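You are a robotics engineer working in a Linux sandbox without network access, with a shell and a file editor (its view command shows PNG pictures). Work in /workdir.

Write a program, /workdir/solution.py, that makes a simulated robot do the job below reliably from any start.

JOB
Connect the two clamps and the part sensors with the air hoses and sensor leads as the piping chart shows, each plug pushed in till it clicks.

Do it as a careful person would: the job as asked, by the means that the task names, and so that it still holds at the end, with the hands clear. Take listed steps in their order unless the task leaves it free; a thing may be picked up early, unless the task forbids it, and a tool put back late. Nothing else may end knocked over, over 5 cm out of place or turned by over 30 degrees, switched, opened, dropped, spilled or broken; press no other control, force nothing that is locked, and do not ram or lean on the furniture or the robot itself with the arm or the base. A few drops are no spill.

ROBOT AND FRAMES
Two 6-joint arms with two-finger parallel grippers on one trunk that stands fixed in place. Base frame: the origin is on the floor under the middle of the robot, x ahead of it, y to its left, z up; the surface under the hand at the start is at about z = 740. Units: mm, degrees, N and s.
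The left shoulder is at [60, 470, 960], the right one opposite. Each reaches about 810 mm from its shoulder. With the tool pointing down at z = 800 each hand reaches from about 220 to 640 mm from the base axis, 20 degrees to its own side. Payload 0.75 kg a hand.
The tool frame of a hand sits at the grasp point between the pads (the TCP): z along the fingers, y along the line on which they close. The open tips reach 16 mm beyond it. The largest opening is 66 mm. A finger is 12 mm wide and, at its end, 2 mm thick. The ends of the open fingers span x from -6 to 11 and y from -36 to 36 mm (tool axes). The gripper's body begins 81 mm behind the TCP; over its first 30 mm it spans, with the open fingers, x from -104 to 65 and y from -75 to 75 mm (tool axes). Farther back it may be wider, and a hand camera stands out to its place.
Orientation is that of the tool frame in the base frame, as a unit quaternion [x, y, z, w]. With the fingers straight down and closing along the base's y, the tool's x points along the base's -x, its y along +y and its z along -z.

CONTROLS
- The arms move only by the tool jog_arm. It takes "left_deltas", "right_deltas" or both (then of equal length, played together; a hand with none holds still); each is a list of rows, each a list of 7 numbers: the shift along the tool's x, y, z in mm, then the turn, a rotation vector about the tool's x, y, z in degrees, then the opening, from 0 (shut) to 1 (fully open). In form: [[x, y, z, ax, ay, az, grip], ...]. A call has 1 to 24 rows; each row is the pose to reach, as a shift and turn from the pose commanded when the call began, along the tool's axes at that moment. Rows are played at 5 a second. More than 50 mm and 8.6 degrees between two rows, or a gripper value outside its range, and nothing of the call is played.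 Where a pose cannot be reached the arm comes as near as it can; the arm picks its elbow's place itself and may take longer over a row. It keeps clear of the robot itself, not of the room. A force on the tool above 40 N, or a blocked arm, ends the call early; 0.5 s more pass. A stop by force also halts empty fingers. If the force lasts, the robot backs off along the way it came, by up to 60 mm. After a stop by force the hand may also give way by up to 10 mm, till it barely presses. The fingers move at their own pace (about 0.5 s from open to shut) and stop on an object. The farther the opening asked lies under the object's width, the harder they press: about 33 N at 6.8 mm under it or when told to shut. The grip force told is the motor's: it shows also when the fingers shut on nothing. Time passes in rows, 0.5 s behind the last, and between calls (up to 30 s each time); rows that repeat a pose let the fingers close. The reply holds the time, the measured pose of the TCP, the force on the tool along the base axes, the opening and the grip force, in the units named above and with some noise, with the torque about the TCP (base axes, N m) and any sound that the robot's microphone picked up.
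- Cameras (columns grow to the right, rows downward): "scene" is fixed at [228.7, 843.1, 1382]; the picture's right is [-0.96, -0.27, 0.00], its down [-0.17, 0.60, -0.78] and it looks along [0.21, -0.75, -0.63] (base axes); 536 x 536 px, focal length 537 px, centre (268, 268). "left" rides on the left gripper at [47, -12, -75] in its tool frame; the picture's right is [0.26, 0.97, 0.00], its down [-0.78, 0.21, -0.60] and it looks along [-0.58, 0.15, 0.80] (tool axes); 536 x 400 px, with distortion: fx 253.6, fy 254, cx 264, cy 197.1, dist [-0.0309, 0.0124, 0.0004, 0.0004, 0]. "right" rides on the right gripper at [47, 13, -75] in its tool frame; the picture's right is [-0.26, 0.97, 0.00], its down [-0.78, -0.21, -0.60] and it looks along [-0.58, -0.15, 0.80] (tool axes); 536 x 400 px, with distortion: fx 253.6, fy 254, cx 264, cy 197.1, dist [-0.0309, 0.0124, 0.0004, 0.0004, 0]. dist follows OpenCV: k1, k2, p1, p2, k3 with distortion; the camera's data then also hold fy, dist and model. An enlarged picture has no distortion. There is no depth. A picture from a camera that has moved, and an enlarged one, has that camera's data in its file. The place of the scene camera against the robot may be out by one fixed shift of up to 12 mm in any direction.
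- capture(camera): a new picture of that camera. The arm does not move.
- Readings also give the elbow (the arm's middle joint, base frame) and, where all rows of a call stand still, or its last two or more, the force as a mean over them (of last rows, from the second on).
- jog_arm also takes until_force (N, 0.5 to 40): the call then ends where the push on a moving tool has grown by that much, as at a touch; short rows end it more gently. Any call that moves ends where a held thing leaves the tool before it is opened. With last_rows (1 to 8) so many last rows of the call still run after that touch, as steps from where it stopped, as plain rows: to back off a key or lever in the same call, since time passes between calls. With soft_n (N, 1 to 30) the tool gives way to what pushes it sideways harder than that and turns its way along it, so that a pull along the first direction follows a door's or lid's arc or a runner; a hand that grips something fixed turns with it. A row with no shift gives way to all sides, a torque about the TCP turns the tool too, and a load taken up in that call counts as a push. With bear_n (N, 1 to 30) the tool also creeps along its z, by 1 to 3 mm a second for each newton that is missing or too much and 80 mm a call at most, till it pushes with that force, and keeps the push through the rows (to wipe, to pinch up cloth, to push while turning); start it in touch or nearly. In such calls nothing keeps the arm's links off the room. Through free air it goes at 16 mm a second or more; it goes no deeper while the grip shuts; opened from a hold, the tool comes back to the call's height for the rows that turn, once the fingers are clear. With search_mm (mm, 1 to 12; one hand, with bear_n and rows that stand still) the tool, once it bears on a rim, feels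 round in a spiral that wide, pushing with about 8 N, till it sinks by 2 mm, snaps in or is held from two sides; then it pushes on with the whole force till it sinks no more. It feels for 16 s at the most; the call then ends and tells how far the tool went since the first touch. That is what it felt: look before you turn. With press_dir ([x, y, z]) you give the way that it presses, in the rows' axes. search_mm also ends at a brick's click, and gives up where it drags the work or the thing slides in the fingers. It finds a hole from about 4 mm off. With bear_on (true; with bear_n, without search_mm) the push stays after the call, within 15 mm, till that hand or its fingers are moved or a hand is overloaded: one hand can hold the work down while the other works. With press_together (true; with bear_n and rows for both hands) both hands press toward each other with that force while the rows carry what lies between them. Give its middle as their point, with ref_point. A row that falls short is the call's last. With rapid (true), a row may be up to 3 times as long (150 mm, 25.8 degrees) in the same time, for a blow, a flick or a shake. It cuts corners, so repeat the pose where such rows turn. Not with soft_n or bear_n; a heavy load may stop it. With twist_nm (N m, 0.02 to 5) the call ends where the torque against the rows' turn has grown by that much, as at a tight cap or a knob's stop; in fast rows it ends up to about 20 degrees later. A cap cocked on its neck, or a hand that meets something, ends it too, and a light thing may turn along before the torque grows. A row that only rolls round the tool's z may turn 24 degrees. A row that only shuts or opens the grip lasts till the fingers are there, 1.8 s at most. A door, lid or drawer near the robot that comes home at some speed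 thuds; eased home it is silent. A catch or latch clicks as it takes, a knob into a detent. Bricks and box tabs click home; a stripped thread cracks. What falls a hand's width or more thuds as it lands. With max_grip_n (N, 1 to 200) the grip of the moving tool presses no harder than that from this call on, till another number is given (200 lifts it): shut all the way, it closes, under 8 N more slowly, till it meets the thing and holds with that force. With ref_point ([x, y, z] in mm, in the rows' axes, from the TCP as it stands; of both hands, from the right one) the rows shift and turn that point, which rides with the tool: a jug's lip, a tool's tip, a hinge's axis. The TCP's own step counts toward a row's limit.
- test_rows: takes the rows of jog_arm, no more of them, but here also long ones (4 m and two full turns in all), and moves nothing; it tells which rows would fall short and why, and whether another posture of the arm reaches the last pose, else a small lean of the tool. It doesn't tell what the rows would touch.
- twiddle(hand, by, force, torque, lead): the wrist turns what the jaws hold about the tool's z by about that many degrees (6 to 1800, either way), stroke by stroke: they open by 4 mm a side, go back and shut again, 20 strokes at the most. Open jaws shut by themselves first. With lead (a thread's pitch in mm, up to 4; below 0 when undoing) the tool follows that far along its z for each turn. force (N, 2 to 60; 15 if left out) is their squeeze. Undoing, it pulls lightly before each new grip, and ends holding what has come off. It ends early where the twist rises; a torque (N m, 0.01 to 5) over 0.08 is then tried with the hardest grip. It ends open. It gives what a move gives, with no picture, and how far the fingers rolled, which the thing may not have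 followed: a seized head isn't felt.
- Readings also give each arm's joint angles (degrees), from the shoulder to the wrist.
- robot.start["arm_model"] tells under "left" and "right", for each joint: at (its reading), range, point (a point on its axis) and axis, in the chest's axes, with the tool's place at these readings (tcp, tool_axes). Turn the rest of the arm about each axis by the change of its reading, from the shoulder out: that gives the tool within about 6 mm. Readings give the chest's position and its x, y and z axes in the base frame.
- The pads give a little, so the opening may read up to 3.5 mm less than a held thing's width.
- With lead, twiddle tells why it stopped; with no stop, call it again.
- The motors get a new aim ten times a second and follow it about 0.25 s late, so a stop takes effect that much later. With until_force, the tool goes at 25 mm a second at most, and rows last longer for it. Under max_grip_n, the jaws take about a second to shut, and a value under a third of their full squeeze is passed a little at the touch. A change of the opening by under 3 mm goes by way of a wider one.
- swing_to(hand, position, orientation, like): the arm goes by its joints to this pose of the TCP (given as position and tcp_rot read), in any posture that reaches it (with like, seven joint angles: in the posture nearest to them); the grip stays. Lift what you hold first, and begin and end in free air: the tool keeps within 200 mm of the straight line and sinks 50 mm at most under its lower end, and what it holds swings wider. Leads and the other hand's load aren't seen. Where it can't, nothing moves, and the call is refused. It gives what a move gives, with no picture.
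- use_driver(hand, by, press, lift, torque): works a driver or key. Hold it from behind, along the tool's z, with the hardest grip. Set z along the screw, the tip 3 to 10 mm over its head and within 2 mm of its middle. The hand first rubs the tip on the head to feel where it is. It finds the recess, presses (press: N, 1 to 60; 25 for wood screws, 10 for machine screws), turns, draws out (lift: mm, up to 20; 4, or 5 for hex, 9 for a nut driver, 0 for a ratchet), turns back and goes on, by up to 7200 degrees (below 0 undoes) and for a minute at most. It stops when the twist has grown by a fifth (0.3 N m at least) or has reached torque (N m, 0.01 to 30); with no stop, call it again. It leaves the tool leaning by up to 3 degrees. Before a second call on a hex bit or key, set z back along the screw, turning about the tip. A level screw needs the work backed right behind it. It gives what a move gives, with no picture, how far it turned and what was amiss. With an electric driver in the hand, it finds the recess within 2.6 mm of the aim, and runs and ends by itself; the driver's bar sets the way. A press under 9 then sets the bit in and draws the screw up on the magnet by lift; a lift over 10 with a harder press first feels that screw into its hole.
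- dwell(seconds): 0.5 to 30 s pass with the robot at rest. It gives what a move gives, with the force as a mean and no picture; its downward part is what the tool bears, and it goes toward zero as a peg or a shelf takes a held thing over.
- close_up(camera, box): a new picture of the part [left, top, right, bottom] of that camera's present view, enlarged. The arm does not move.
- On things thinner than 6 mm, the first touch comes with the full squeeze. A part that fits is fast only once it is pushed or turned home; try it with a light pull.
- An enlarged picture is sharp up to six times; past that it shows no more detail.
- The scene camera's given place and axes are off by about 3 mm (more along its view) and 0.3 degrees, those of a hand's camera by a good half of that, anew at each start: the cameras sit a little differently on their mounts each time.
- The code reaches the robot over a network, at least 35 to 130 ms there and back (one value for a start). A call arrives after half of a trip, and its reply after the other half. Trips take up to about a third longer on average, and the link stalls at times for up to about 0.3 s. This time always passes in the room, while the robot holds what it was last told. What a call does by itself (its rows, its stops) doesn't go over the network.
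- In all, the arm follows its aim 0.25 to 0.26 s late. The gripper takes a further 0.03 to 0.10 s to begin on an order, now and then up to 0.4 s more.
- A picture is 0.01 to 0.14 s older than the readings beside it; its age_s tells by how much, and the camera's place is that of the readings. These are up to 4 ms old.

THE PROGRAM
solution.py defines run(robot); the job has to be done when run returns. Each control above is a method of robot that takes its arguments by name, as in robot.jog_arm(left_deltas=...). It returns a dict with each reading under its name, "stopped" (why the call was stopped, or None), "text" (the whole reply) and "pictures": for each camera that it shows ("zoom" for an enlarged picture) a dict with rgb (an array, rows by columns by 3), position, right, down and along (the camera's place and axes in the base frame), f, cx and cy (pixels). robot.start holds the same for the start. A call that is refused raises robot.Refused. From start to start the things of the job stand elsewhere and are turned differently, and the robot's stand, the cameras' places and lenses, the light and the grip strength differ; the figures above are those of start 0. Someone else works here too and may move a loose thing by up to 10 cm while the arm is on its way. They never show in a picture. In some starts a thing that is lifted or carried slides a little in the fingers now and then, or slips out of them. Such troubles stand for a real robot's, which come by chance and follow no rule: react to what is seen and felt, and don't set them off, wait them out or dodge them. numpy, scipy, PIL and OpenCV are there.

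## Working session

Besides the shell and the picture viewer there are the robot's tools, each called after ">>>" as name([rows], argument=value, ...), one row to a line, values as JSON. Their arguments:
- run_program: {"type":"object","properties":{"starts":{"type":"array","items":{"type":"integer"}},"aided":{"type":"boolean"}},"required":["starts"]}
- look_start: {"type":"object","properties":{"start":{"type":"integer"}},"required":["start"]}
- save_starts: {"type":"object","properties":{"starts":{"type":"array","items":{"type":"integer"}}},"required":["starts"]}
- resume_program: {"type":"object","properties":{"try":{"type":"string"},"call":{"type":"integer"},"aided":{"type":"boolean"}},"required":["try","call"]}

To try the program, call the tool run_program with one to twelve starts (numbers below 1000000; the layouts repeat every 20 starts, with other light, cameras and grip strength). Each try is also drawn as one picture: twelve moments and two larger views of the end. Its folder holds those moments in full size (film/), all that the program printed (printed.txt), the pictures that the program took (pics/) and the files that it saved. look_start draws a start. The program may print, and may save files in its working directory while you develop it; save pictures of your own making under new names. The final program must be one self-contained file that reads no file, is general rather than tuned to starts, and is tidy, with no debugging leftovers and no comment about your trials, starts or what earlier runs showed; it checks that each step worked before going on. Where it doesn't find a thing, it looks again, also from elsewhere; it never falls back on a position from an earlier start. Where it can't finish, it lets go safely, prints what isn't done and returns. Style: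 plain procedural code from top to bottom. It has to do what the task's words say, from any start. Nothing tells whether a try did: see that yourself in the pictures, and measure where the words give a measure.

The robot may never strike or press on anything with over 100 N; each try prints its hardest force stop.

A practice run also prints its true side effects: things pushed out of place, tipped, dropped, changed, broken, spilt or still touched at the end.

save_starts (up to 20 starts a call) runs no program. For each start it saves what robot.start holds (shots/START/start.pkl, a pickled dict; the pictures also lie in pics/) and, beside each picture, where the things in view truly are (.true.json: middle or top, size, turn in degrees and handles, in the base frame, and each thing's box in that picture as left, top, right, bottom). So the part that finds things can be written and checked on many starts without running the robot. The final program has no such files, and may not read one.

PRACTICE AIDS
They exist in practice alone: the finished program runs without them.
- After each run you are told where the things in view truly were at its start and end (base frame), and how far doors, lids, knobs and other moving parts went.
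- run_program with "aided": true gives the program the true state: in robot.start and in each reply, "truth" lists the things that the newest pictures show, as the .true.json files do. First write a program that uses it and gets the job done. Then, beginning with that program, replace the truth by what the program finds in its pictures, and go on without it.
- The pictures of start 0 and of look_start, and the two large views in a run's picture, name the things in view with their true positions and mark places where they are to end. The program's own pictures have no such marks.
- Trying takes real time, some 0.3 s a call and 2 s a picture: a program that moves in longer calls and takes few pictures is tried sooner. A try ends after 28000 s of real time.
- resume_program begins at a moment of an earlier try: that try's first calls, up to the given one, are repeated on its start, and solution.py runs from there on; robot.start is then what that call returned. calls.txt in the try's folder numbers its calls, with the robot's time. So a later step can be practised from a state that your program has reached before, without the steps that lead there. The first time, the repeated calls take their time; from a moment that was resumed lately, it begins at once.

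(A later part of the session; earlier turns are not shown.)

>>> run_program(starts=[0,2,3,4,7,14,17,18], aided=true)

```text
start 0: the program ran to its end; ended at 1625 s after 776 calls; force stops 0; side effects: none; picture: runs/022_start0/film.png
truly, at the start (base frame, mm): blue air hose middle [259.0, 287.0, 744.0]; blue hose plug middle [262.0, 462.0, 748.0], turned -80.0 degrees; blue hose plug middle [256.0, 112.0, 748.0], turned -119.0 degrees; black air hose middle [296.0, 238.0, 744.0]; black hose plug middle [302.0, 413.0, 748.0], turned -129.0 degrees; black hose plug middle [290.0, 63.0, 748.0], turned -74.0 degrees; yellow sensor lead middle [387.0, 290.0, 744.0]; yellow sensor plug middle [372.0, 469.0, 748.0], turned -180.0 degrees; yellow sensor plug middle [407.0, 113.0, 748.0], turned -17.0 degrees; yellow sensor lead middle [403.0, 198.0, 744.0]; yellow sensor plug middle [411.0, 377.0, 748.0], turned -109.0 degrees; yellow sensor plug middle [393.0, 20.0, 748.0], turned -88.0 degrees; blue air hose middle [249.0, -128.0, 744.0]; blue hose plug middle [233.0, 46.0, 748.0], turned -75.0 degrees; blue hose plug middle [265.0, -302.0, 748.0], turned -110.0 degrees; black air hose middle [279.0, -212.0, 744.0]
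truly, at the end (base frame, mm): blue air hose middle [481.0, 103.0, 893.0]; blue hose plug middle [472.0, 157.0, 801.0], turned 19.0 degrees; blue hose plug middle [472.0, 54.0, 801.0], turned 42.0 degrees; black air hose middle [472.0, 111.0, 884.0]; black hose plug middle [472.0, 210.0, 802.0], turned -10.0 degrees; black hose plug middle [472.0, 18.0, 801.0], turned 111.0 degrees; yellow sensor lead middle [503.0, 140.0, 845.0]; yellow sensor plug middle [472.0, 265.0, 804.0], turned -29.0 degrees; yellow sensor plug middle [565.0, -8.0, 795.0], turned -101.0 degrees; yellow sensor lead middle [593.0, 87.0, 873.0]; yellow sensor plug middle [552.0, 162.0, 803.0], turned -19.0 degrees; yellow sensor plug middle [553.0, 16.0, 804.0], turned -121.0 degrees; blue air hose middle [464.0, -53.0, 842.0]; blue hose plug middle [397.0, 62.0, 757.0], turned 44.0 degrees; blue hose plug middle [472.0, -157.0, 802.0], turned 150.0 degrees; black air hose middle [478.0, -130.0, 889.0]
left ARM to A: no plug for it shows within reach
left ARM to A: no plug for it shows within reach
left ARM to A: no plug for it shows within reach
left ARM to A: no plug for it shows within reach
left ARM to A: the left arm did not get to its place
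right ARM to D: the right arm was stopped: stopped in row 6 (right hand): the held thing left the tool; the commanded pose is now the measured one
right SHUT to 3: no plug for it shows within reach
right SHUT to 3: no plug for it shows within reach
right SHUT to 3: no plug for it shows within reach
right SHUT to 3: no plug for it shows within reach
right SHUT to 3: no plug for it shows within reach
right OPEN to 4: no plug for it shows within reach
right OPEN to 4: no plug for it shows within reach
right OPEN to 4: no plug for it shows within reach
Not plugged in: 3, A

start 2: the program ran to its end; ended at 1420 s after 754 calls; force stops 1, the hardest at 40 N; side effects: none; picture: runs/022_start2/film.png
truly, at the start (base frame, mm): blue air hose middle [313.0, 334.0, 744.0]; blue hose plug middle [319.0, 509.0, 748.0], turned -81.0 degrees; blue hose plug middle [308.0, 159.0, 748.0], turned -120.0 degrees; black air hose middle [507.0, 339.0, 781.0]; black hose plug middle [467.0, 500.0, 750.0], turned -76.0 degrees; black hose plug middle [610.0, 205.0, 798.0], turned -7.0 degrees; yellow sensor lead middle [400.0, 284.0, 744.0]; yellow sensor plug middle [400.0, 463.0, 748.0], turned -106.0 degrees; yellow sensor plug middle [399.0, 105.0, 748.0], turned -73.0 degrees; yellow sensor lead middle [457.0, 257.0, 744.0]; yellow sensor plug middle [462.0, 436.0, 748.0], turned -115.0 degrees; yellow sensor plug middle [455.0, 78.0, 748.0], turned -25.0 degrees; blue air hose middle [290.0, -136.0, 744.0]; blue hose plug middle [299.0, 38.0, 748.0], turned -82.0 degrees; blue hose plug middle [280.0, -311.0, 748.0], turned -121.0 degrees; black air hose middle [342.0, -193.0, 744.0]
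truly, at the end (base frame, mm): blue air hose middle [454.0, 129.0, 851.0]; blue hose plug middle [522.0, 207.0, 802.0], turned -12.0 degrees; blue hose plug middle [353.0, 45.0, 760.0], turned 114.0 degrees; black air hose middle [595.0, 135.0, 777.0]; black hose plug middle [668.0, 286.0, 751.0], turned -137.0 degrees; yellow sensor lead middle [604.0, 140.0, 896.0]; yellow sensor plug middle [602.0, 212.0, 803.0], turned -30.0 degrees; yellow sensor plug middle [602.0, 68.0, 803.0], turned -150.0 degrees; yellow sensor lead middle [568.0, 211.0, 873.0]; yellow sensor plug middle [602.0, 104.0, 803.0], turned -44.0 degrees; yellow sensor plug middle [522.0, 314.0, 804.0], turned -170.0 degrees; blue air hose middle [524.0, -35.0, 891.0]; blue hose plug middle [522.0, 32.0, 801.0], turned 123.0 degrees; blue hose plug middle [522.0, -107.0, 801.0], turned -179.0 degrees; black air hose middle [528.0, 166.0, 884.0]; black hose plug middle [523.0, 260.0, 801.0], turned 118.0 degrees
left PART to B: the left arm was stopped: stopped in row 6 (left hand): the held thing left the tool; the commanded pose is now the measured one
left PART to B: the left arm was stopped: stopped in row 4 (left hand): the force on the tool passed its limit at 40 N (the readings are from after the stop); the commanded pose is now the measured one
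right ARM to D: the plug does not show in the fingers
left SHUT to 1: no plug for it shows within reach
left SHUT to 1: no plug for it shows within reach
left SHUT to 1: no plug for it shows within reach
left SHUT to 1: no plug for it shows within reach
left SHUT to 1: no plug for it shows within reach
right OPEN to 4: no plug for it shows within reach
right OPEN to 4: no plug for it shows within reach
right OPEN to 4: no plug for it shows within reach
right OPEN to 4: no plug for it shows within reach
right OPEN to 4: no plug for it shows within reach
Not plugged in: 1, 4, right OPEN

start 3: the program ran to its end; ended at 1744 s after 780 calls; force stops 1, the hardest at 40 N; side effects: none; picture: runs/022_start3/film.png
truly, at the start (base frame, mm): blue air hose middle [355.0, 230.0, 744.0]; blue hose plug middle [349.0, 405.0, 748.0], turned -78.0 degrees; blue hose plug middle [361.0, 55.0, 748.0], turned -113.0 degrees; black air hose middle [278.0, 140.0, 744.0]; black hose plug middle [273.0, 315.0, 748.0], turned -125.0 degrees; black hose plug middle [284.0, -35.0, 748.0], turned -70.0 degrees; yellow sensor lead middle [330.0, 108.0, 744.0]; yellow sensor plug middle [329.0, 287.0, 748.0], turned -105.0 degrees; yellow sensor plug middle [332.0, -71.0, 748.0], turned -73.0 degrees; yellow sensor lead middle [396.0, 115.0, 744.0]; yellow sensor plug middle [379.0, 293.0, 748.0], turned -100.0 degrees; yellow sensor plug middle [413.0, -64.0, 748.0], turned -68.0 degrees; blue air hose middle [241.0, -339.0, 744.0]; blue hose plug middle [245.0, -164.0, 748.0], turned -80.0 degrees; blue hose plug middle [238.0, -514.0, 748.0], turned -119.0 degrees; black air hose middle [398.0, -401.0, 746.0]
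truly, at the end (base frame, mm): blue air hose middle [476.0, -3.0, 892.0]; blue hose plug middle [472.0, -46.0, 801.0], turned 81.0 degrees; blue hose plug middle [472.0, 57.0, 801.0], turned 173.0 degrees; black air hose middle [464.0, 6.0, 855.0]; black hose plug middle [472.0, 110.0, 801.0], turned -4.0 degrees; black hose plug middle [433.0, -115.0, 762.0], turned 169.0 degrees; yellow sensor lead middle [563.0, -13.0, 894.0]; yellow sensor plug middle [552.0, 62.0, 803.0], turned 1.0 degrees; yellow sensor plug middle [552.0, -82.0, 803.0], turned 118.0 degrees; yellow sensor lead middle [517.0, 63.0, 879.0]; yellow sensor plug middle [552.0, -46.0, 803.0], turned 6.0 degrees; yellow sensor plug middle [472.0, 165.0, 803.0], turned -157.0 degrees; blue air hose middle [470.0, -189.0, 891.0]; blue hose plug middle [472.0, -257.0, 801.0], turned 31.0 degrees; blue hose plug middle [472.0, -118.0, 802.0], turned 42.0 degrees; black air hose middle [517.0, -112.0, 864.0]
right SHUT to 3: the right arm was stopped: stopped in row 3 (right hand): the force on the tool passed its limit at 40 N (the readings are from after the stop); the commanded pose is now the measured one
left OPEN to 2: no plug for it shows within reach
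left OPEN to 2: no plug for it shows within reach
left OPEN to 2: no plug for it shows within reach
left OPEN to 2: no plug for it shows within reach
left OPEN to 2: no plug for it shows within reach
right OPEN to 4: no plug for it shows within reach
right OPEN to 4: no plug for it shows within reach
right OPEN to 4: no plug for it shows within reach
right OPEN to 4: no plug for it shows within reach
right OPEN to 4: no plug for it shows within reach
Not plugged in: 2, right OPEN

start 4: the program ran to its end; ended at 1104 s after 611 calls; force stops 0; side effects: none; picture: runs/022_start4/film.png
truly, at the start (base frame, mm): blue air hose middle [268.0, 132.0, 744.0]; blue hose plug middle [267.0, 307.0, 748.0], turned -78.0 degrees; blue hose plug middle [270.0, -43.0, 748.0], turned -118.0 degrees; black air hose middle [303.0, 122.0, 744.0]; black hose plug middle [303.0, 297.0, 748.0], turned -126.0 degrees; black hose plug middle [303.0, -53.0, 748.0], turned -74.0 degrees; yellow sensor lead middle [346.0, 122.0, 744.0]; yellow sensor plug middle [346.0, 301.0, 748.0], turned -105.0 degrees; yellow sensor plug middle [346.0, -57.0, 748.0], turned -74.0 degrees; yellow sensor lead middle [398.0, 151.0, 744.0]; yellow sensor plug middle [382.0, 329.0, 748.0], turned -101.0 degrees; yellow sensor plug middle [414.0, -27.0, 748.0], turned -68.0 degrees; blue air hose middle [232.0, -335.0, 744.0]; blue hose plug middle [233.0, -160.0, 748.0], turned -79.0 degrees; blue hose plug middle [231.0, -510.0, 748.0], turned -118.0 degrees; black air hose middle [296.0, -300.0, 744.0]
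truly, at the end (base frame, mm): blue air hose middle [481.0, 3.0, 893.0]; blue hose plug middle [472.0, 57.0, 801.0], turned 6.0 degrees; blue hose plug middle [472.0, -46.0, 801.0], turned 53.0 degrees; black air hose middle [473.0, 12.0, 884.0]; black hose plug middle [472.0, 110.0, 801.0], turned -11.0 degrees; black hose plug middle [472.0, -82.0, 801.0], turned -180.0 degrees; yellow sensor lead middle [558.0, -14.0, 894.0]; yellow sensor plug middle [552.0, 62.0, 803.0], turned 0.0 degrees; yellow sensor plug middle [551.0, -82.0, 803.0], turned 118.0 degrees; yellow sensor lead middle [516.0, 63.0, 877.0]; yellow sensor plug middle [552.0, -46.0, 804.0], turned -19.0 degrees; yellow sensor plug middle [472.0, 165.0, 803.0], turned -169.0 degrees; blue air hose middle [467.0, -188.0, 891.0]; blue hose plug middle [472.0, -257.0, 801.0], turned 29.0 degrees; blue hose plug middle [472.0, -118.0, 801.0], turned 27.0 degrees; black air hose middle [469.0, -235.0, 890.0]
right ARM to D: no plug for it shows within reach
right ARM to D: no plug for it shows within reach
left OPEN to 2: no plug for it shows within reach
All eight lines are connected.

start 7: the program ran to its end; ended at 894 s after 540 calls; force stops 0; side effects: none; picture: runs/022_start7/film.png
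truly, at the start (base frame, mm): blue air hose middle [295.0, 161.0, 744.0]; blue hose plug middle [299.0, 336.0, 748.0], turned -80.0 degrees; blue hose plug middle [291.0, -14.0, 748.0], turned -120.0 degrees; black air hose middle [350.0, 117.0, 744.0]; black hose plug middle [356.0, 292.0, 748.0], turned -129.0 degrees; black hose plug middle [345.0, -58.0, 748.0], turned -73.0 degrees; yellow sensor lead middle [396.0, 122.0, 744.0]; yellow sensor plug middle [396.0, 301.0, 748.0], turned -105.0 degrees; yellow sensor plug middle [396.0, -57.0, 748.0], turned -74.0 degrees; yellow sensor lead middle [461.0, 167.0, 744.0]; yellow sensor plug middle [450.0, 346.0, 748.0], turned -102.0 degrees; yellow sensor plug middle [473.0, -12.0, 748.0], turned -69.0 degrees; blue air hose middle [284.0, -255.0, 744.0]; blue hose plug middle [287.0, -80.0, 748.0], turned -80.0 degrees; blue hose plug middle [282.0, -430.0, 748.0], turned -119.0 degrees; black air hose middle [341.0, -359.0, 744.0]
truly, at the end (base frame, mm): blue air hose middle [530.0, 3.0, 893.0]; blue hose plug middle [522.0, 57.0, 801.0], turned 2.0 degrees; blue hose plug middle [522.0, -46.0, 801.0], turned 50.0 degrees; black air hose middle [521.0, 11.0, 883.0]; black hose plug middle [522.0, 110.0, 801.0], turned 0.0 degrees; black hose plug middle [522.0, -82.0, 801.0], turned 78.0 degrees; yellow sensor lead middle [603.0, -11.0, 894.0]; yellow sensor plug middle [602.0, 63.0, 803.0], turned -9.0 degrees; yellow sensor plug middle [602.0, -82.0, 803.0], turned 65.0 degrees; yellow sensor lead middle [577.0, 62.0, 873.0]; yellow sensor plug middle [603.0, -46.0, 803.0], turned -44.0 degrees; yellow sensor plug middle [523.0, 165.0, 803.0], turned -142.0 degrees; blue air hose middle [517.0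, -192.0, 890.0]; blue hose plug middle [522.0, -257.0, 801.0], turned 7.0 degrees; blue hose plug middle [522.0, -118.0, 801.0], turned 61.0 degrees; black air hose middle [518.0, -236.0, 890.0]
All eight lines are connected.

start 14: the program ran to its end; ended at 1490 s after 803 calls; force stops 0; side effects: none; picture: runs/022_start14/film.png
truly, at the start (base frame, mm): blue air hose middle [373.0, 241.0, 746.0]; blue hose plug middle [432.0, 405.0, 748.0], turned -17.0 degrees; blue hose plug middle [286.0, 91.0, 748.0], turned 145.0 degrees; black air hose middle [383.0, 255.0, 751.0]; black hose plug middle [412.0, 424.0, 748.0], turned -3.0 degrees; black hose plug middle [301.0, 105.0, 763.0], turned 138.0 degrees; yellow sensor lead middle [356.0, 176.0, 744.0]; yellow sensor plug middle [325.0, 352.0, 748.0], turned -91.0 degrees; yellow sensor plug middle [391.0, 1.0, 748.0], turned -55.0 degrees; yellow sensor lead middle [457.0, 191.0, 744.0]; yellow sensor plug middle [474.0, 369.0, 748.0], turned -111.0 degrees; yellow sensor plug middle [439.0, 13.0, 748.0], turned -79.0 degrees; blue air hose middle [310.0, -341.0, 744.0]; blue hose plug middle [311.0, -166.0, 748.0], turned -79.0 degrees; blue hose plug middle [309.0, -516.0, 748.0], turned -118.0 degrees; black air hose middle [336.0, -265.0, 744.0]
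truly, at the end (base frame, mm): black air hose middle [526.0, -176.0, 890.0]; black hose plug middle [522.0, -260.0, 802.0], turned 143.0 degrees; black hose plug middle [522.0, -104.0, 801.0], turned 41.0 degrees; yellow sensor lead middle [585.0, 113.0, 868.0]; yellow sensor plug middle [522.0, 215.0, 803.0], turned 0.0 degrees; yellow sensor lead middle [595.0, 55.0, 891.0]; yellow sensor plug middle [602.0, 112.0, 803.0], turned -164.0 degrees; blue hose plug middle [522.0, -207.0, 801.0], turned 1.0 degrees; black air hose middle [524.0, 62.0, 883.0]; black hose plug middle [522.0, 159.0, 801.0], turned 71.0 degrees; yellow sensor lead middle [561.0, -205.0, 880.0]
left PART to B: the left arm was stopped: stopped in row 6 (left hand): the held thing left the tool; the commanded pose is now the measured one
right PART to C: the plug does not show in the fingers
left SHUT to 1: no plug for it shows within reach
left SHUT to 1: no plug for it shows within reach
left SHUT to 1: no plug for it shows within reach
left SHUT to 1: no plug for it shows within reach
left SHUT to 1: no plug for it shows within reach
right OPEN to 4: no plug for it shows within reach
right OPEN to 4: the black plug does not show where it was seen
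Not plugged in: left SHUT

start 17: the program ran to its end; ended at 1086 s after 649 calls; force stops 1, the hardest at 40 N; side effects: none; picture: runs/022_start17/film.png
truly, at the start (base frame, mm): blue air hose middle [366.0, 251.0, 746.0]; blue hose plug middle [306.0, 416.0, 748.0], turned 106.0 degrees; blue hose plug middle [420.0, 85.0, 749.0], turned -72.0 degrees; black air hose middle [295.0, 135.0, 744.0]; black hose plug middle [296.0, 310.0, 748.0], turned 52.0 degrees; black hose plug middle [295.0, -40.0, 748.0], turned -80.0 degrees; yellow sensor lead middle [328.0, 140.0, 748.0]; yellow sensor plug middle [290.0, 314.0, 764.0], turned 103.0 degrees; yellow sensor plug middle [349.0, -37.0, 748.0], turned 23.0 degrees; yellow sensor lead middle [395.0, 175.0, 744.0]; yellow sensor plug middle [402.0, 354.0, 748.0], turned -116.0 degrees; yellow sensor plug middle [389.0, -4.0, 748.0], turned 87.0 degrees; blue air hose middle [238.0, -301.0, 744.0]; blue hose plug middle [227.0, -127.0, 748.0], turned -75.0 degrees; blue hose plug middle [248.0, -476.0, 748.0], turned -115.0 degrees; black air hose middle [281.0, -319.0, 744.0]
truly, at the end (base frame, mm): blue air hose middle [512.0, -147.0, 815.0]; blue hose plug middle [546.0, -315.0, 850.0], turned -126.0 degrees; blue hose plug middle [471.0, 13.0, 764.0], turned 95.0 degrees; black air hose middle [464.0, 15.0, 881.0]; black hose plug middle [472.0, 110.0, 801.0], turned -10.0 degrees; black hose plug middle [472.0, -82.0, 801.0], turned 112.0 degrees; yellow sensor lead middle [560.0, -14.0, 894.0]; yellow sensor plug middle [552.0, 62.0, 803.0], turned -2.0 degrees; yellow sensor plug middle [552.0, -82.0, 803.0], turned 114.0 degrees; yellow sensor lead middle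 [509.0, 61.0, 873.0]; yellow sensor plug middle [552.0, -46.0, 803.0], turned -30.0 degrees; yellow sensor plug middle [472.0, 165.0, 804.0], turned -170.0 degrees; blue air hose middle [460.0, -6.0, 884.0]; blue hose plug middle [472.0, 57.0, 802.0], turned 35.0 degrees; blue hose plug middle [472.0, -46.0, 803.0], turned 108.0 degrees; black air hose middle [470.0, -235.0, 890.0]
left SHUT to 1: the plug does not show in the fingers
right SHUT to 3: the right arm was stopped: stopped in row 17 (right hand): the force on the tool passed its limit at 40 N (the readings are from after the stop); the commanded pose is now the measured one
right SHUT to 3: no plug for it shows within reach
right SHUT to 3: the fingers closed to 2.2 mm, not on the plug alone
right SHUT to 3: no plug for it shows within reach
right SHUT to 3: the blue plug does not show where it was seen
Not plugged in: 3, right SHUT

start 18: the program ran to its end; ended at 1118 s after 589 calls; force stops 0; side effects: none; picture: runs/022_start18/film.png
truly, at the start (base frame, mm): blue air hose middle [389.0, 282.0, 744.0]; blue hose plug middle [408.0, 456.0, 748.0], turned 90.0 degrees; blue hose plug middle [371.0, 108.0, 748.0], turned 105.0 degrees; black air hose middle [358.0, 149.0, 744.0]; black hose plug middle [360.0, 324.0, 748.0], turned 127.0 degrees; black hose plug middle [358.0, -26.0, 748.0], turned 83.0 degrees; yellow sensor lead middle [467.0, 233.0, 744.0]; yellow sensor plug middle [471.0, 412.0, 748.0], turned -107.0 degrees; yellow sensor plug middle [463.0, 55.0, 748.0], turned -74.0 degrees; yellow sensor lead middle [426.0, 176.0, 744.0]; yellow sensor plug middle [428.0, 355.0, 748.0], turned -106.0 degrees; yellow sensor plug middle [423.0, -3.0, 748.0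], turned -74.0 degrees; blue air hose middle [299.0, -264.0, 744.0]; blue hose plug middle [286.0, -90.0, 748.0], turned -75.0 degrees; blue hose plug middle [311.0, -439.0, 748.0], turned -114.0 degrees; black air hose middle [429.0, -349.0, 746.0]
truly, at the end (base frame, mm): blue air hose middle [530.0, 58.0, 893.0]; blue hose plug middle [522.0, 4.0, 801.0], turned 92.0 degrees; blue hose plug middle [522.0, 107.0, 801.0], turned 176.0 degrees; black air hose middle [517.0, 61.0, 883.0]; black hose plug middle [522.0, 160.0, 801.0], turned -12.0 degrees; black hose plug middle [521.0, -32.0, 801.0], turned 92.0 degrees; yellow sensor lead middle [572.0, 114.0, 877.0]; yellow sensor plug middle [602.0, 4.0, 803.0], turned -3.0 degrees; yellow sensor plug middle [522.0, 215.0, 803.0], turned -156.0 degrees; yellow sensor lead middle [606.0, 36.0, 894.0]; yellow sensor plug middle [602.0, 112.0, 803.0], turned -1.0 degrees; yellow sensor plug middle [602.0, -32.0, 803.0], turned 72.0 degrees; blue air hose middle [526.0, -135.0, 891.0]; blue hose plug middle [522.0, -69.0, 802.0], turned 90.0 degrees; blue hose plug middle [522.0, -207.0, 801.0], turned -169.0 degrees; black air hose middle [596.0, -194.0, 862.0]
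right OPEN to 4: no plug for it shows within reach
right OPEN to 4: no plug for it shows within reach
right OPEN to 4: no plug for it shows within reach
right OPEN to 4: no plug for it shows within reach
right OPEN to 4: no plug for it shows within reach
Not plugged in: 4
```

```bash
cd /workdir; for s in 0 2 3 4 7 14 17 18; do echo "== $s"; grep -E "TAKE|SEATED|TROUBLE|END|pop" runs/022_start$s/log.txt | cut -c1-170 | awk '{ if ($4=="SEATED") next; print }' | sed 's/Trouble(//' | cut -c1-150; done | head -230
```

```text
== 0
[c33 v13 73s] TAKE left PART [-98, 391, 8] [0.12, 0.99, -0.03] cost 2.2 left 62.0 [-0.1, 0.04, 0.99] t 68.2
[c64 v19 145s] TAKE B [-161, 49, 7] [-0.93, -0.36, -0.05] cost 1.7 left 62.0 [-0.05, -0.02, 1.0] t 115.3
[c93 v26 228s] TAKE right PART [-110, -383, 9] [0.34, -0.94, -0.05] cost 1.9 right 56.0 [0.02, -0.05, 1.0] t 161.4
[c124 v32 312s] TAKE C [-200, -99, 7] [-0.99, 0.13, -0.05] cost 2.0 right 62.0 [-0.04, 0.11, 0.99] t 213.5
[c165 v44 437s] TAKE left ARM [-114, 284, 8] [-0.27, 0.94, -0.2] cost 2.6 left 68.0 [-0.25, 0.13, 0.96] t 288.1
[c209 v57 584s] TROUBLE 'no plug for it shows within reach')
[c228 v66 678s] TROUBLE 'no plug for it shows within reach')
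[c247 v75 768s] TROUBLE 'no plug for it shows within reach')
[c268 v84 868s] TROUBLE 'no plug for it shows within reach')
[c276 v87 900s] TAKE A [62, -10, 62] [0.75, -0.66, -0.05] cost 18.2 left 56.0 [-0.1, -0.19, 0.98] t 574.0
[c283 v88 922s] TROUBLE 'the left arm did not get to its place')
[c302 v94 982s] TAKE right ARM [120, -2, 120] [0.82, 0.56, 0.03] cost 10.4 right 50.0 [-0.09, 0.07, 0.99] t 630.4
[c340 v103 1092s] TAKE D [-209, -319, 13] [-0.55, 0.59, -0.6] cost 1.5 right 56.0 [-0.41, 0.44, 0.8] t 699.7
[c347 v104 1107s] TROUBLE 'the right arm was stopped: stopped in row 6 (right hand): the held thing left the tool; the commanded pose is now the measu
[c355 v106 1121s] TAKE D [-204, -334, 12] [-0.52, 0.39, -0.76] cost 1.3 right 56.0 [-0.54, 0.54, 0.64] t 723.3
[c385 v113 1200s] TAKE left SHUT [-248, 474, 9] [0.06, 1.0, -0.01] cost 3.1 left 56.0 [0.31, -0.01, 0.95] t 768.4
[c415 v119 1275s] TAKE 1 [-232, 16, 11] [-0.72, -0.38, -0.58] cost 1.1 left 56.0 [-0.51, -0.28, 0.81] t 811.5
[c445 v126 1351s] TAKE right SHUT [-245, -314, 8] [0.1, -0.99, 0.01] cost 3.7 right 62.0 [0.31, 0.04, 0.95] t 857.6
[c494 v139 1512s] TROUBLE 'no plug for it shows within reach')
[c516 v148 1598s] TROUBLE 'no plug for it shows within reach')
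[c540 v157 1672s] TROUBLE 'no plug for it shows within reach')
[c564 v166 1765s] TROUBLE 'no plug for it shows within reach')
[c587 v175 1837s] TROUBLE 'no plug for it shows within reach')
[c596 v178 1861s] TAKE left OPEN [-208, 424, 9] [0.05, 1.0, 0.08] cost 1.9 left 56.0 [-0.0, -0.08, 1.0] t 1261.7
[c626 v184 1917s] TAKE 2 [-154, 6, 13] [-0.55, -0.54, -0.64] cost 1.0 left 56.0 [-0.45, -0.45, 0.77] t 1308.3
[c655 v191 1984s] TAKE right OPEN [-211, -396, 10] [0.17, -0.98, 0.03] cost 1.8 right 56.0 [0.1, 0.05, 0.99] t 1349.2
[c703 v205 2136s] TROUBLE 'no plug for it shows within reach')
[c723 v214 2218s] TROUBLE 'no plug for it shows within reach')
[c743 v223 2298s] TROUBLE 'no plug for it shows within reach')
[c750 v226 2323s] TAKE 4 [-138, -4, 12] [-0.54, 0.58, -0.61] cost 1.0 right 56.0 [-0.49, 0.37, 0.79] t 1589.6
[c775 v231 2372s] END t 1624.9
== 2
[c33 v13 79s] TAKE left PART [-162, 427, 8] [0.02, 1.0, -0.01] cost 1.9 left 56.0 [0.0, 0.01, 1.0] t 71.5
[c40 v14 91s] TROUBLE 'the left arm was stopped: stopped in row 6 (left hand): the held thing left the tool; the commanded pose is now the measured on
[c50 v17 108s] TAKE left PART [-162, 44, 10] [0.04, -1.0, -0.03] cost 2.1 left 56.0 [0.0, -0.03, 1.0] t 95.8
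[c100 v27 228s] TROUBLE 'the left arm was stopped: stopped in row 4 (left hand): the force on the tool passed its limit at 40 N (the readings are from
[c113 v30 267s] TAKE left PART [-147, 443, 10] [0.23, 0.97, -0.0] cost 2.3 left 56.0 [-0.1, 0.03, 0.99] t 179.4
[c144 v37 360s] TAKE B [-141, 21, 10] [-0.84, 0.38, -0.38] cost 2.0 left 62.0 [-0.31, 0.25, 0.92] t 236.5
[c175 v45 449s] TAKE right PART [-200, 35, 9] [-0.04, 1.0, -0.01] cost 1.8 right 56.0 [0.0, 0.01, 1.0] t 291.9
[c205 v51 530s] TAKE C [-149, -359, 9] [-0.75, -0.5, -0.43] cost 2.9 right 56.0 [-0.36, -0.24, 0.9] t 347.3
[c234 v58 611s] TAKE left ARM [-109, 15, 9] [0.02, -1.0, -0.01] cost 2.8 left 62.0 [-0.1, -0.01, 0.99] t 391.9
[c266 v64 706s] TAKE A [-106, 464, 9] [-0.13, 0.99, 0.08] cost 3.5 left 62.0 [-0.19, -0.11, 0.98] t 444.2
[c299 v71 819s] TAKE right ARM [-138, -421, 9] [0.03, -1.0, -0.03] cost 1.7 right 56.0 [0.0, -0.03, 1.0] t 491.7
[c307 v73 835s] TROUBLE 'the plug does not show in the fingers')
[c316 v76 852s] TAKE right ARM [-135, -40, 10] [0.04, 1.0, 0.02] cost 2.1 right 56.0 [0.0, -0.02, 1.0] t 513.1
[c345 v82 931s] TAKE D [-134, -474, 9] [-0.88, -0.38, -0.29] cost 2.3 right 50.0 [-0.27, -0.12, 0.96] t 561.7
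[c376 v89 1030s] TAKE left SHUT [-242, 471, 10] [0.03, 1.0, 0.01] cost 1.9 left 62.0 [0.0, -0.01, 1.0] t 608.8
[c419 v102 1162s] TROUBLE 'no plug for it shows within reach')
[c441 v111 1248s] TROUBLE 'no plug for it shows within reach')
[c461 v120 1334s] TROUBLE 'no plug for it shows within reach')
[c483 v129 1439s] TROUBLE 'no plug for it shows within reach')
[c504 v138 1525s] TROUBLE 'no plug for it shows within reach')
[c513 v141 1547s] TAKE right SHUT [-280, -373, 8] [0.01, -1.0, -0.0] cost 1.7 right 56.0 [0.0, -0.0, 1.0] t 940.0
[c554 v152 1653s] TAKE 3 [-217, 14, 13] [-0.63, 0.51, -0.58] cost 1.3 left 56.0 [-0.45, 0.37, 0.81] t 1012.4
[c594 v164 1748s] TAKE 2 [-221, -425, 16] [0.01, -1.0, 0.01] cost 4.8 right 62.0 [0.0, 0.01, 1.0] t 1085.6
[c627 v172 1834s] TAKE left OPEN [-240, 146, 13] [-0.74, 0.31, -0.59] cost 1.5 left 56.0 [-0.55, 0.23, 0.8] t 1149.5
[c671 v184 1923s] TROUBLE 'no plug for it shows within reach')
[c691 v192 1972s] TROUBLE 'no plug for it shows within reach')
[c711 v200 2023s] TROUBLE 'no plug for it shows within reach')
[c731 v208 2078s] TROUBLE 'no plug for it shows within reach')
[c751 v216 2139s] TROUBLE 'no plug for it shows within reach')
[c753 v216 2146s] END t 1419.9
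== 3
[c33 v13 78s] TAKE left PART [-183, 401, 7] [-0.02, 1.0, -0.02] cost 1.7 left 56.0 [0.0, 0.02, 1.0] t 70.4
[c61 v19 143s] TAKE B [-147, -13, 9] [-0.9, -0.3, -0.32] cost 1.5 right 56.0 [-0.3, -0.1, 0.95] t 117.5
[c91 v26 212s] TAKE right PART [-157, -422, 9] [0.12, -0.99, -0.01] cost 2.1 right 56.0 [0.0, -0.01, 1.0] t 164.6
[c123 v32 296s] TAKE C [-104, 4, 12] [-0.75, 0.11, -0.65] cost 1.5 right 62.0 [-0.64, 0.09, 0.76] t 221.5
[c151 v39 372s] TAKE left ARM [-97, 24, 10] [0.16, -0.99, 0.02] cost 3.5 left 68.0 [-0.21, -0.02, 0.98] t 268.4
[c179 v45 449s] TAKE A [-137, 483, 10] [-0.71, 0.45, -0.55] cost 2.3 left 56.0 [-0.52, 0.2, 0.83] t 316.7
[c209 v53 530s] TAKE right ARM [-65, -410, 8] [0.33, -0.94, -0.03] cost 2.0 right 56.0 [-0.09, -0.06, 0.99] t 364.9
[c238 v59 604s] TAKE D [-186, -72, 9] [-0.75, 0.66, -0.03] cost 2.0 right 62.0 [-0.09, -0.06, 0.99] t 406.4
[c271 v66 707s] TAKE left SHUT [-150, 144, 8] [0.04, -1.0, 0.01] cost 1.8 left 62.0 [0.1, 0.02, 0.99] t 457.9
[c298 v72 775s] TAKE 1 [-73, 403, 10] [-0.43, 0.87, -0.23] cost 2.9 left 62.0 [0.08, 0.3, 0.95] t 498.5
[c332 v80 860s] TAKE right SHUT [-274, -426, 8] [0.03, -1.0, -0.0] cost 3.3 right 62.0 [0.31, 0.0, 0.95] t 544.9
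[c355 v84 928s] TROUBLE 'the right arm was stopped: stopped in row 3 (right hand): the force on the tool passed its limit at 40 N (the readings are fr
[c370 v87 973s] TAKE right SHUT [-187, -68, 9] [0.42, 0.91, 0.06] cost 2.1 right 50.0 [0.07, -0.1, 0.99] t 595.6
[c422 v95 1110s] TAKE 3 [-171, -354, 13] [-0.53, -0.62, -0.58] cost 1.6 right 56.0 [-0.37, -0.44, 0.82] t 664.8
[c458 v103 1196s] TAKE left OPEN [-237, 426, 11] [-0.01, 0.99, 0.11] cost 2.2 left 56.0 [0.11, -0.11, 0.99] t 717.3
[c506 v116 1372s] TROUBLE 'no plug for it shows within reach')
[c530 v125 1498s] TROUBLE 'no plug for it shows within reach')
[c552 v134 1604s] TROUBLE 'no plug for it shows within reach')
[c574 v143 1691s] TROUBLE 'no plug for it shows within reach')
[c600 v152 1799s] TROUBLE 'no plug for it shows within reach')
[c622 v160 1861s] TAKE 4 [-153, -351, 11] [-0.4, -0.92, 0.05] cost 2.5 right 73.0 [-0.08, 0.08, 0.99] t 1197.8
[c679 v175 2047s] TROUBLE 'no plug for it shows within reach')
[c705 v184 2180s] TROUBLE 'no plug for it shows within reach')
[c727 v193 2292s] TROUBLE 'no plug for it shows within reach')
[c751 v202 2409s] TROUBLE 'no plug for it shows within reach')
[c777 v211 2541s] TROUBLE 'no plug for it shows within reach')
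[c779 v211 2557s] END t 1744.0
== 4
[c33 v13 74s] TAKE left PART [-164, 415, 8] [0.04, 1.0, -0.02] cost 1.7 left 56.0 [0.0, 0.02, 1.0] t 70.5
[c60 v19 139s] TAKE B [-145, -18, 9] [-0.9, -0.27, -0.35] cost 1.5 right 56.0 [-0.34, -0.1, 0.94] t 116.5
[c90 v26 212s] TAKE right PART [-170, -124, 8] [-0.23, 0.97, -0.02] cost 1.4 right 56.0 [-0.0, 0.02, 1.0] t 163.2
[c122 v32 295s] TAKE C [-100, -459, 10] [-0.44, -0.88, -0.18] cost 2.0 right 56.0 [-0.08, -0.16, 0.98] t 213.0
[c157 v39 402s] TAKE left ARM [-96, 59, 10] [0.14, -0.99, -0.03] cost 2.1 left 62.0 [0.01, -0.03, 1.0] t 267.8
[c186 v45 466s] TAKE A [-130, 477, 7] [-0.9, 0.4, -0.14] cost 2.2 left 56.0 [-0.13, 0.06, 0.99] t 311.6
[c228 v57 586s] TAKE right ARM [-173, -169, 11] [-0.77, -0.11, -0.63] cost 1.4 right 56.0 [-0.62, -0.09, 0.78] t 385.9
[c273 v70 736s] TROUBLE 'no plug for it shows within reach')
[c292 v79 824s] TROUBLE 'no plug for it shows within reach')
[c311 v88 912s] TAKE D [-206, -82, 9] [-0.9, 0.26, -0.35] cost 1.8 right 62.0 [-0.33, 0.09, 0.94] t 579.6
[c340 v95 1002s] TAKE left SHUT [-244, 419, 8] [0.01, 1.0, 0.01] cost 1.9 left 56.0 [0.11, -0.01, 0.99] t 635.8
[c366 v101 1079s] TAKE 1 [-232, 3, 12] [-0.74, -0.44, -0.5] cost 1.3 right 56.0 [-0.43, -0.26, 0.86] t 674.9
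[c394 v108 1141s] TAKE right SHUT [-278, -49, 9] [0.0, 1.0, 0.03] cost 3.9 right 73.0 [0.31, -0.03, 0.95] t 717.7
[c423 v114 1214s] TAKE 3 [-216, -320, 12] [-0.6, -0.54, -0.59] cost 1.7 right 56.0 [-0.37, -0.47, 0.8] t 759.2
[c456 v121 1299s] TAKE left OPEN [-207, 404, 12] [0.05, 1.0, 0.08] cost 2.1 left 56.0 [-0.0, -0.08, 1.0] t 803.9
[c509 v134 1487s] TROUBLE 'no plug for it shows within reach')
[c526 v141 1551s] TAKE 2 [-81, -21, 13] [-0.22, -0.66, -0.72] cost 9.3 right 62.0 [-0.98, 0.12, 0.18] t 976.9
[c557 v148 1612s] TAKE right OPEN [-220, -15, 9] [-0.01, 1.0, 0.01] cost 1.7 right 56.0 [0.11, -0.01, 0.99] t 1028.9
[c585 v154 1664s] TAKE 4 [-180, -406, 14] [-0.55, -0.59, -0.59] cost 1.7 right 56.0 [-0.4, -0.43, 0.81] t 1068.3
[c610 v158 1709s] END t 1103.5
== 7
[c35 v14 83s] TAKE left PART [-166, 415, 8] [0.06, 1.0, 0.01] cost 1.8 left 56.0 [0.0, -0.01, 1.0] t 77.5
[c63 v20 152s] TAKE B [-174, 5, 11] [-0.7, -0.48, -0.53] cost 1.4 right 56.0 [-0.43, -0.3, 0.85] t 127.7
[c92 v27 220s] TAKE right PART [-169, -403, 9] [0.01, -1.0, 0.0] cost 2.2 right 62.0 [0.0, 0.0, 1.0] t 172.5
[c124 v34 308s] TAKE C [-157, 11, 9] [-0.9, 0.33, -0.3] cost 1.8 right 62.0 [-0.28, 0.1, 0.95] t 234.7
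[c156 v43 397s] TAKE left ARM [-90, 76, 10] [0.05, -1.0, 0.04] cost 5.1 left 73.0 [-0.41, 0.01, 0.91] t 289.3
[c185 v49 466s] TAKE A [-105, 510, 11] [-0.66, 0.64, -0.39] cost 5.3 left 62.0 [-0.35, 0.2, 0.92] t 337.0
[c216 v57 548s] TAKE D [-85, -390, 10] [0.02, -1.0, -0.01] cost 2.7 right 62.0 [-0.1, -0.01, 0.99] t 388.9
[c260 v68 685s] TAKE right ARM [-116, 118, 11] [-0.8, 0.17, -0.57] cost 3.0 right 62.0 [-0.6, -0.19, 0.78] t 478.9
[c292 v75 768s] TAKE left SHUT [-262, 448, 9] [0.06, 1.0, -0.0] cost 1.7 left 56.0 [0.0, 0.0, 1.0] t 531.5
[c325 v83 866s] TAKE 1 [-234, 16, 13] [-0.71, -0.35, -0.61] cost 1.2 right 56.0 [-0.55, -0.27, 0.79] t 579.1
[c354 v90 937s] TAKE right SHUT [-274, 30, 11] [0.05, 1.0, 0.06] cost 1.8 right 56.0 [0.1, -0.07, 0.99] t 625.9
[c383 v96 1019s] TAKE 3 [-221, -332, 11] [-0.68, -0.53, -0.51] cost 1.7 right 56.0 [-0.4, -0.32, 0.86] t 668.9
[c415 v103 1091s] TAKE left OPEN [-206, 404, 8] [0.05, 1.0, 0.03] cost 1.8 left 56.0 [-0.0, -0.03, 1.0] t 713.2
[c443 v109 1164s] TAKE 2 [-184, 16, 12] [-0.62, -0.62, -0.49] cost 2.1 right 62.0 [-0.34, -0.34, 0.87] t 757.3
[c473 v116 1243s] TAKE right OPEN [-223, -74, 11] [0.0, 0.99, 0.1] cost 1.4 right 56.0 [0.0, -0.1, 0.99] t 800.1
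[c510 v123 1336s] TAKE 4 [-160, -416, 12] [-0.7, -0.63, -0.34] cost 1.7 right 56.0 [-0.25, -0.23, 0.94] t 852.1
[c539 v128 1411s] END t 893.7
== 14
[c33 v13 71s] TAKE left PART [-169, 39, 11] [0.16, -0.99, 0.02] cost 1.9 left 56.0 [0.1, 0.04, 0.99] t 71.9
[c41 v14 90s] TROUBLE 'the left arm was stopped: stopped in row 6 (left hand): the held thing left the tool; the commanded pose is now the measured on
[c51 v17 106s] TAKE left PART [-123, 50, 10] [-0.06, -1.0, 0.0] cost 1.3 left 56.0 [0.0, 0.0, 1.0] t 101.6
[c78 v23 169s] TAKE B [-81, 401, 12] [-0.54, 0.69, -0.48] cost 3.3 left 56.0 [-0.38, 0.31, 0.87] t 145.4
[c107 v30 236s] TAKE right PART [-158, -395, 10] [0.06, -1.0, -0.02] cost 1.9 right 56.0 [0.0, -0.02, 1.0] t 192.1
[c115 v32 252s] TROUBLE 'the plug does not show in the fingers')
[c124 v35 270s] TAKE right PART [-157, -16, 10] [0.06, 1.0, 0.01] cost 2.1 right 56.0 [0.0, -0.01, 1.0] t 216.3
[c153 v41 352s] TAKE C [-133, -371, 12] [-0.69, -0.53, -0.48] cost 1.9 right 56.0 [-0.38, -0.29, 0.88] t 270.1
[c185 v48 426s] TAKE left ARM [-239, 413, 8] [-0.09, 1.0, -0.03] cost 1.6 left 56.0 [-0.0, 0.03, 1.0] t 316.0
[c216 v55 515s] TAKE A [-188, 58, 9] [-0.28, -0.96, -0.0] cost 2.7 left 56.0 [-0.0, -0.0, 1.0] t 363.4
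[c248 v63 612s] TAKE D [-112, -397, 8] [-0.03, -1.0, -0.03] cost 2.1 right 62.0 [-0.0, -0.03, 1.0] t 417.5
[c281 v70 710s] TAKE right ARM [-96, 106, 13] [-0.72, 0.01, -0.69] cost 3.9 right 73.0 [-0.68, -0.2, 0.71] t 475.4
[c317 v79 813s] TAKE 1 [-87, 381, 9] [-0.0, 1.0, -0.04] cost 3.9 left 62.0 [-0.31, 0.03, 0.95] t 542.5
[c389 v98 1081s] TROUBLE 'no plug for it shows within reach')
[c412 v107 1171s] TROUBLE 'no plug for it shows within reach')
[c435 v116 1263s] TROUBLE 'no plug for it shows within reach')
[c458 v125 1374s] TROUBLE 'no plug for it shows within reach')
[c481 v134 1483s] TROUBLE 'no plug for it shows within reach')
[c490 v137 1505s] TAKE right SHUT [-251, -105, 9] [0.01, 1.0, 0.04] cost 1.8 right 56.0 [0.0, -0.04, 1.0] t 959.3
[c520 v143 1574s] TAKE 3 [-140, -370, 13] [-0.47, -0.68, -0.56] cost 1.7 right 62.0 [-0.32, -0.47, 0.83] t 1004.5
[c611 v161 1770s] TAKE 2 [-225, -398, 11] [-0.01, -1.0, 0.05] cost 2.2 right 62.0 [0.0, 0.05, 1.0] t 1129.4
[c644 v170 1850s] TAKE left OPEN [-181, 212, 12] [-0.61, 0.58, -0.54] cost 1.7 left 56.0 [-0.39, 0.37, 0.84] t 1193.8
[c687 v183 1948s] TROUBLE 'no plug for it shows within reach')
[c707 v191 1999s] TAKE 4 [-91, -161, 10] [-0.56, -0.78, -0.28] cost 14.3 right 73.0 [-0.69, 0.25, 0.68] t 1321.3
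[c711 v192 2012s] TROUBLE 'the black plug does not show where it was seen')
[c732 v200 2066s] TAKE right OPEN [-90, 163, 12] [-0.35, 0.67, -0.65] cost 8.5 right 62.0 [-0.92, -0.11, 0.38] t 1377.8
[c769 v210 2163s] TAKE 4 [-91, 52, 12] [-0.48, 0.78, -0.4] cost 11.1 right 56.0 [-0.84, -0.29, 0.46] t 1442.2
[c802 v214 2233s] END t 1489.5
== 17
[c34 v13 82s] TAKE left PART [-224, 427, 27] [-0.25, 0.97, 0.03] cost 1.6 left 56.0 [0.01, -0.03, 1.0] t 75.8
[c64 v19 153s] TAKE B [-152, -7, 10] [-0.92, -0.26, -0.3] cost 1.4 right 56.0 [-0.29, -0.08, 0.95] t 122.5
[c91 v26 219s] TAKE right PART [-179, -8, 9] [-0.07, 1.0, 0.01] cost 1.6 right 56.0 [0.0, -0.01, 1.0] t 166.2
[c121 v32 290s] TAKE C [-138, -370, 11] [-0.54, -0.62, -0.57] cost 1.8 right 56.0 [-0.37, -0.43, 0.82] t 214.2
[c153 v39 380s] TAKE left ARM [-112, 83, 9] [0.13, -0.99, -0.04] cost 1.8 left 68.0 [0.01, -0.04, 1.0] t 266.1
[c180 v45 452s] TAKE A [-133, 483, 9] [-0.35, 0.93, 0.07] cost 2.8 left 62.0 [0.03, -0.07, 1.0] t 307.1
[c212 v52 551s] TAKE D [-135, -462, 9] [-0.02, -1.0, -0.04] cost 2.2 right 62.0 [0.0, -0.04, 1.0] t 353.3
[c244 v59 638s] TAKE right ARM [-95, 30, 9] [-0.14, 0.96, -0.22] cost 4.8 right 73.0 [-0.34, 0.17, 0.93] t 397.8
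[c277 v66 730s] TAKE left SHUT [-285, -16, 6] [-0.15, 0.98, -0.16] cost 3.6 right 68.0 [0.18, 0.19, 0.96] t 448.0
[c304 v72 807s] TAKE 1 [-54, 108, 45] [-0.31, 0.94, -0.13] cost 2.2 right 68.0 [-0.14, 0.09, 0.99] t 490.4
[c315 v75 838s] TROUBLE 'the plug does not show in the fingers')
[c335 v82 919s] TAKE 1 [-88, -96, 11] [-0.22, -0.87, -0.43] cost 3.0 right 68.0 [-0.21, -0.39, 0.9] t 552.0
[c411 v99 1136s] TAKE 3 [-38, 114, 35] [-0.16, 0.94, -0.3] cost 4.1 right 56.0 [-0.45, 0.2, 0.87] t 662.2
[c421 v101 1192s] TROUBLE 'the right arm was stopped: stopped in row 17 (right hand): the force on the tool passed its limit at 40 N (the readings are
[c444 v109 1275s] TROUBLE 'no plug for it shows within reach')
[c458 v115 1326s] TAKE right SHUT [30, -222, 122] [0.14, -0.99, 0.05] cost 2.1 right 56.0 [-0.11, 0.03, 0.99] t 756.1
[c464 v116 1352s] TROUBLE 'the fingers closed to 2.2 mm, not on the plug alone')
[c486 v124 1429s] TROUBLE 'no plug for it shows within reach')
[c509 v133 1524s] TAKE right SHUT [32, -222, 116] [0.68, -0.5, -0.54] cost 2.1 right 56.0 [0.43, -0.32, 0.84] t 872.7
[c512 v134 1536s] TROUBLE 'the blue plug does not show where it was seen')
[c521 v137 1559s] TAKE left OPEN [-215, 421, 11] [0.01, 1.0, 0.03] cost 1.8 left 56.0 [0.0, -0.03, 1.0] t 904.3
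[c554 v144 1636s] TAKE 2 [-137, -12, 10] [-0.5, -0.8, -0.34] cost 2.0 right 56.0 [-0.18, -0.29, 0.94] t 955.9
[c590 v152 1712s] TAKE right OPEN [-238, -27, 11] [-0.2, 0.97, 0.09] cost 1.5 right 56.0 [0.02, -0.09, 1.0] t 1003.3
[c619 v158 1764s] TAKE 4 [-186, -403, 12] [-0.6, -0.62, -0.5] cost 1.6 right 56.0 [-0.35, -0.36, 0.87] t 1046.8
[c648 v163 1811s] END t 1085.4
== 18
[c33 v13 78s] TAKE left PART [-133, 419, 8] [0.05, 1.0, -0.01] cost 1.8 left 56.0 [0.0, 0.01, 1.0] t 70.5
[c62 v19 151s] TAKE B [-152, -23, 10] [-0.7, -0.52, -0.49] cost 1.3 right 56.0 [-0.39, -0.29, 0.87] t 119.8
[c89 v26 213s] TAKE right PART [-182, -406, 11] [-0.01, -1.0, 0.01] cost 2.1 right 56.0 [0.0, 0.01, 1.0] t 160.7
[c118 v32 285s] TAKE C [-163, 12, 9] [-0.81, 0.43, -0.41] cost 1.6 right 56.0 [-0.36, 0.19, 0.91] t 209.2
[c150 v39 371s] TAKE left ARM [-98, 91, 8] [0.05, -1.0, -0.0] cost 3.1 left 73.0 [-0.21, -0.01, 0.98] t 263.0
[c176 v45 441s] TAKE A [-79, 512, 8] [-0.61, 0.65, -0.45] cost 2.6 left 50.0 [-0.31, 0.33, 0.89] t 302.5
[c206 v52 521s] TAKE right ARM [-96, -399, 10] [0.13, -0.99, -0.03] cost 1.8 right 56.0 [-0.1, -0.05, 0.99] t 350.6
[c237 v58 601s] TAKE D [-145, -40, 8] [-0.37, 0.93, -0.01] cost 2.0 right 62.0 [-0.0, 0.01, 1.0] t 394.2
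[c267 v65 699s] TAKE left SHUT [-192, 147, 10] [-0.1, -0.99, 0.03] cost 2.1 left 56.0 [0.0, 0.03, 1.0] t 443.0
[c295 v71 776s] TAKE 1 [-67, 403, 12] [-0.3, 0.81, -0.51] cost 1.8 left 62.0 [-0.17, 0.48, 0.86] t 487.8
[c325 v79 856s] TAKE right SHUT [-248, -400, 8] [0.08, -1.0, -0.02] cost 1.8 right 62.0 [0.0, -0.02, 1.0] t 530.1
[c353 v85 925s] TAKE 3 [-221, 9, 12] [-0.73, 0.47, -0.5] cost 1.0 right 56.0 [-0.42, 0.27, 0.87] t 568.2
[c382 v93 996s] TAKE left OPEN [-201, 380, 10] [0.05, 1.0, 0.05] cost 1.7 left 56.0 [-0.0, -0.05, 1.0] t 607.9
[c414 v99 1078s] TAKE 2 [-149, 4, 12] [-0.57, -0.61, -0.55] cost 2.0 right 62.0 [-0.38, -0.4, 0.83] t 654.7
[c454 v111 1192s] TAKE right OPEN [-135, -338, 11] [-0.51, -0.86, -0.03] cost 2.4 right 73.0 [-0.1, 0.03, 0.99] t 722.3
[c504 v124 1395s] TROUBLE 'no plug for it shows within reach')
[c523 v133 1509s] TROUBLE 'no plug for it shows within reach')
[c542 v142 1597s] TROUBLE 'no plug for it shows within reach')
[c562 v151 1689s] TROUBLE 'no plug for it shows within reach')
[c586 v160 1801s] TROUBLE 'no plug for it shows within reach')
[c588 v160 1811s] END t 1117.8
```

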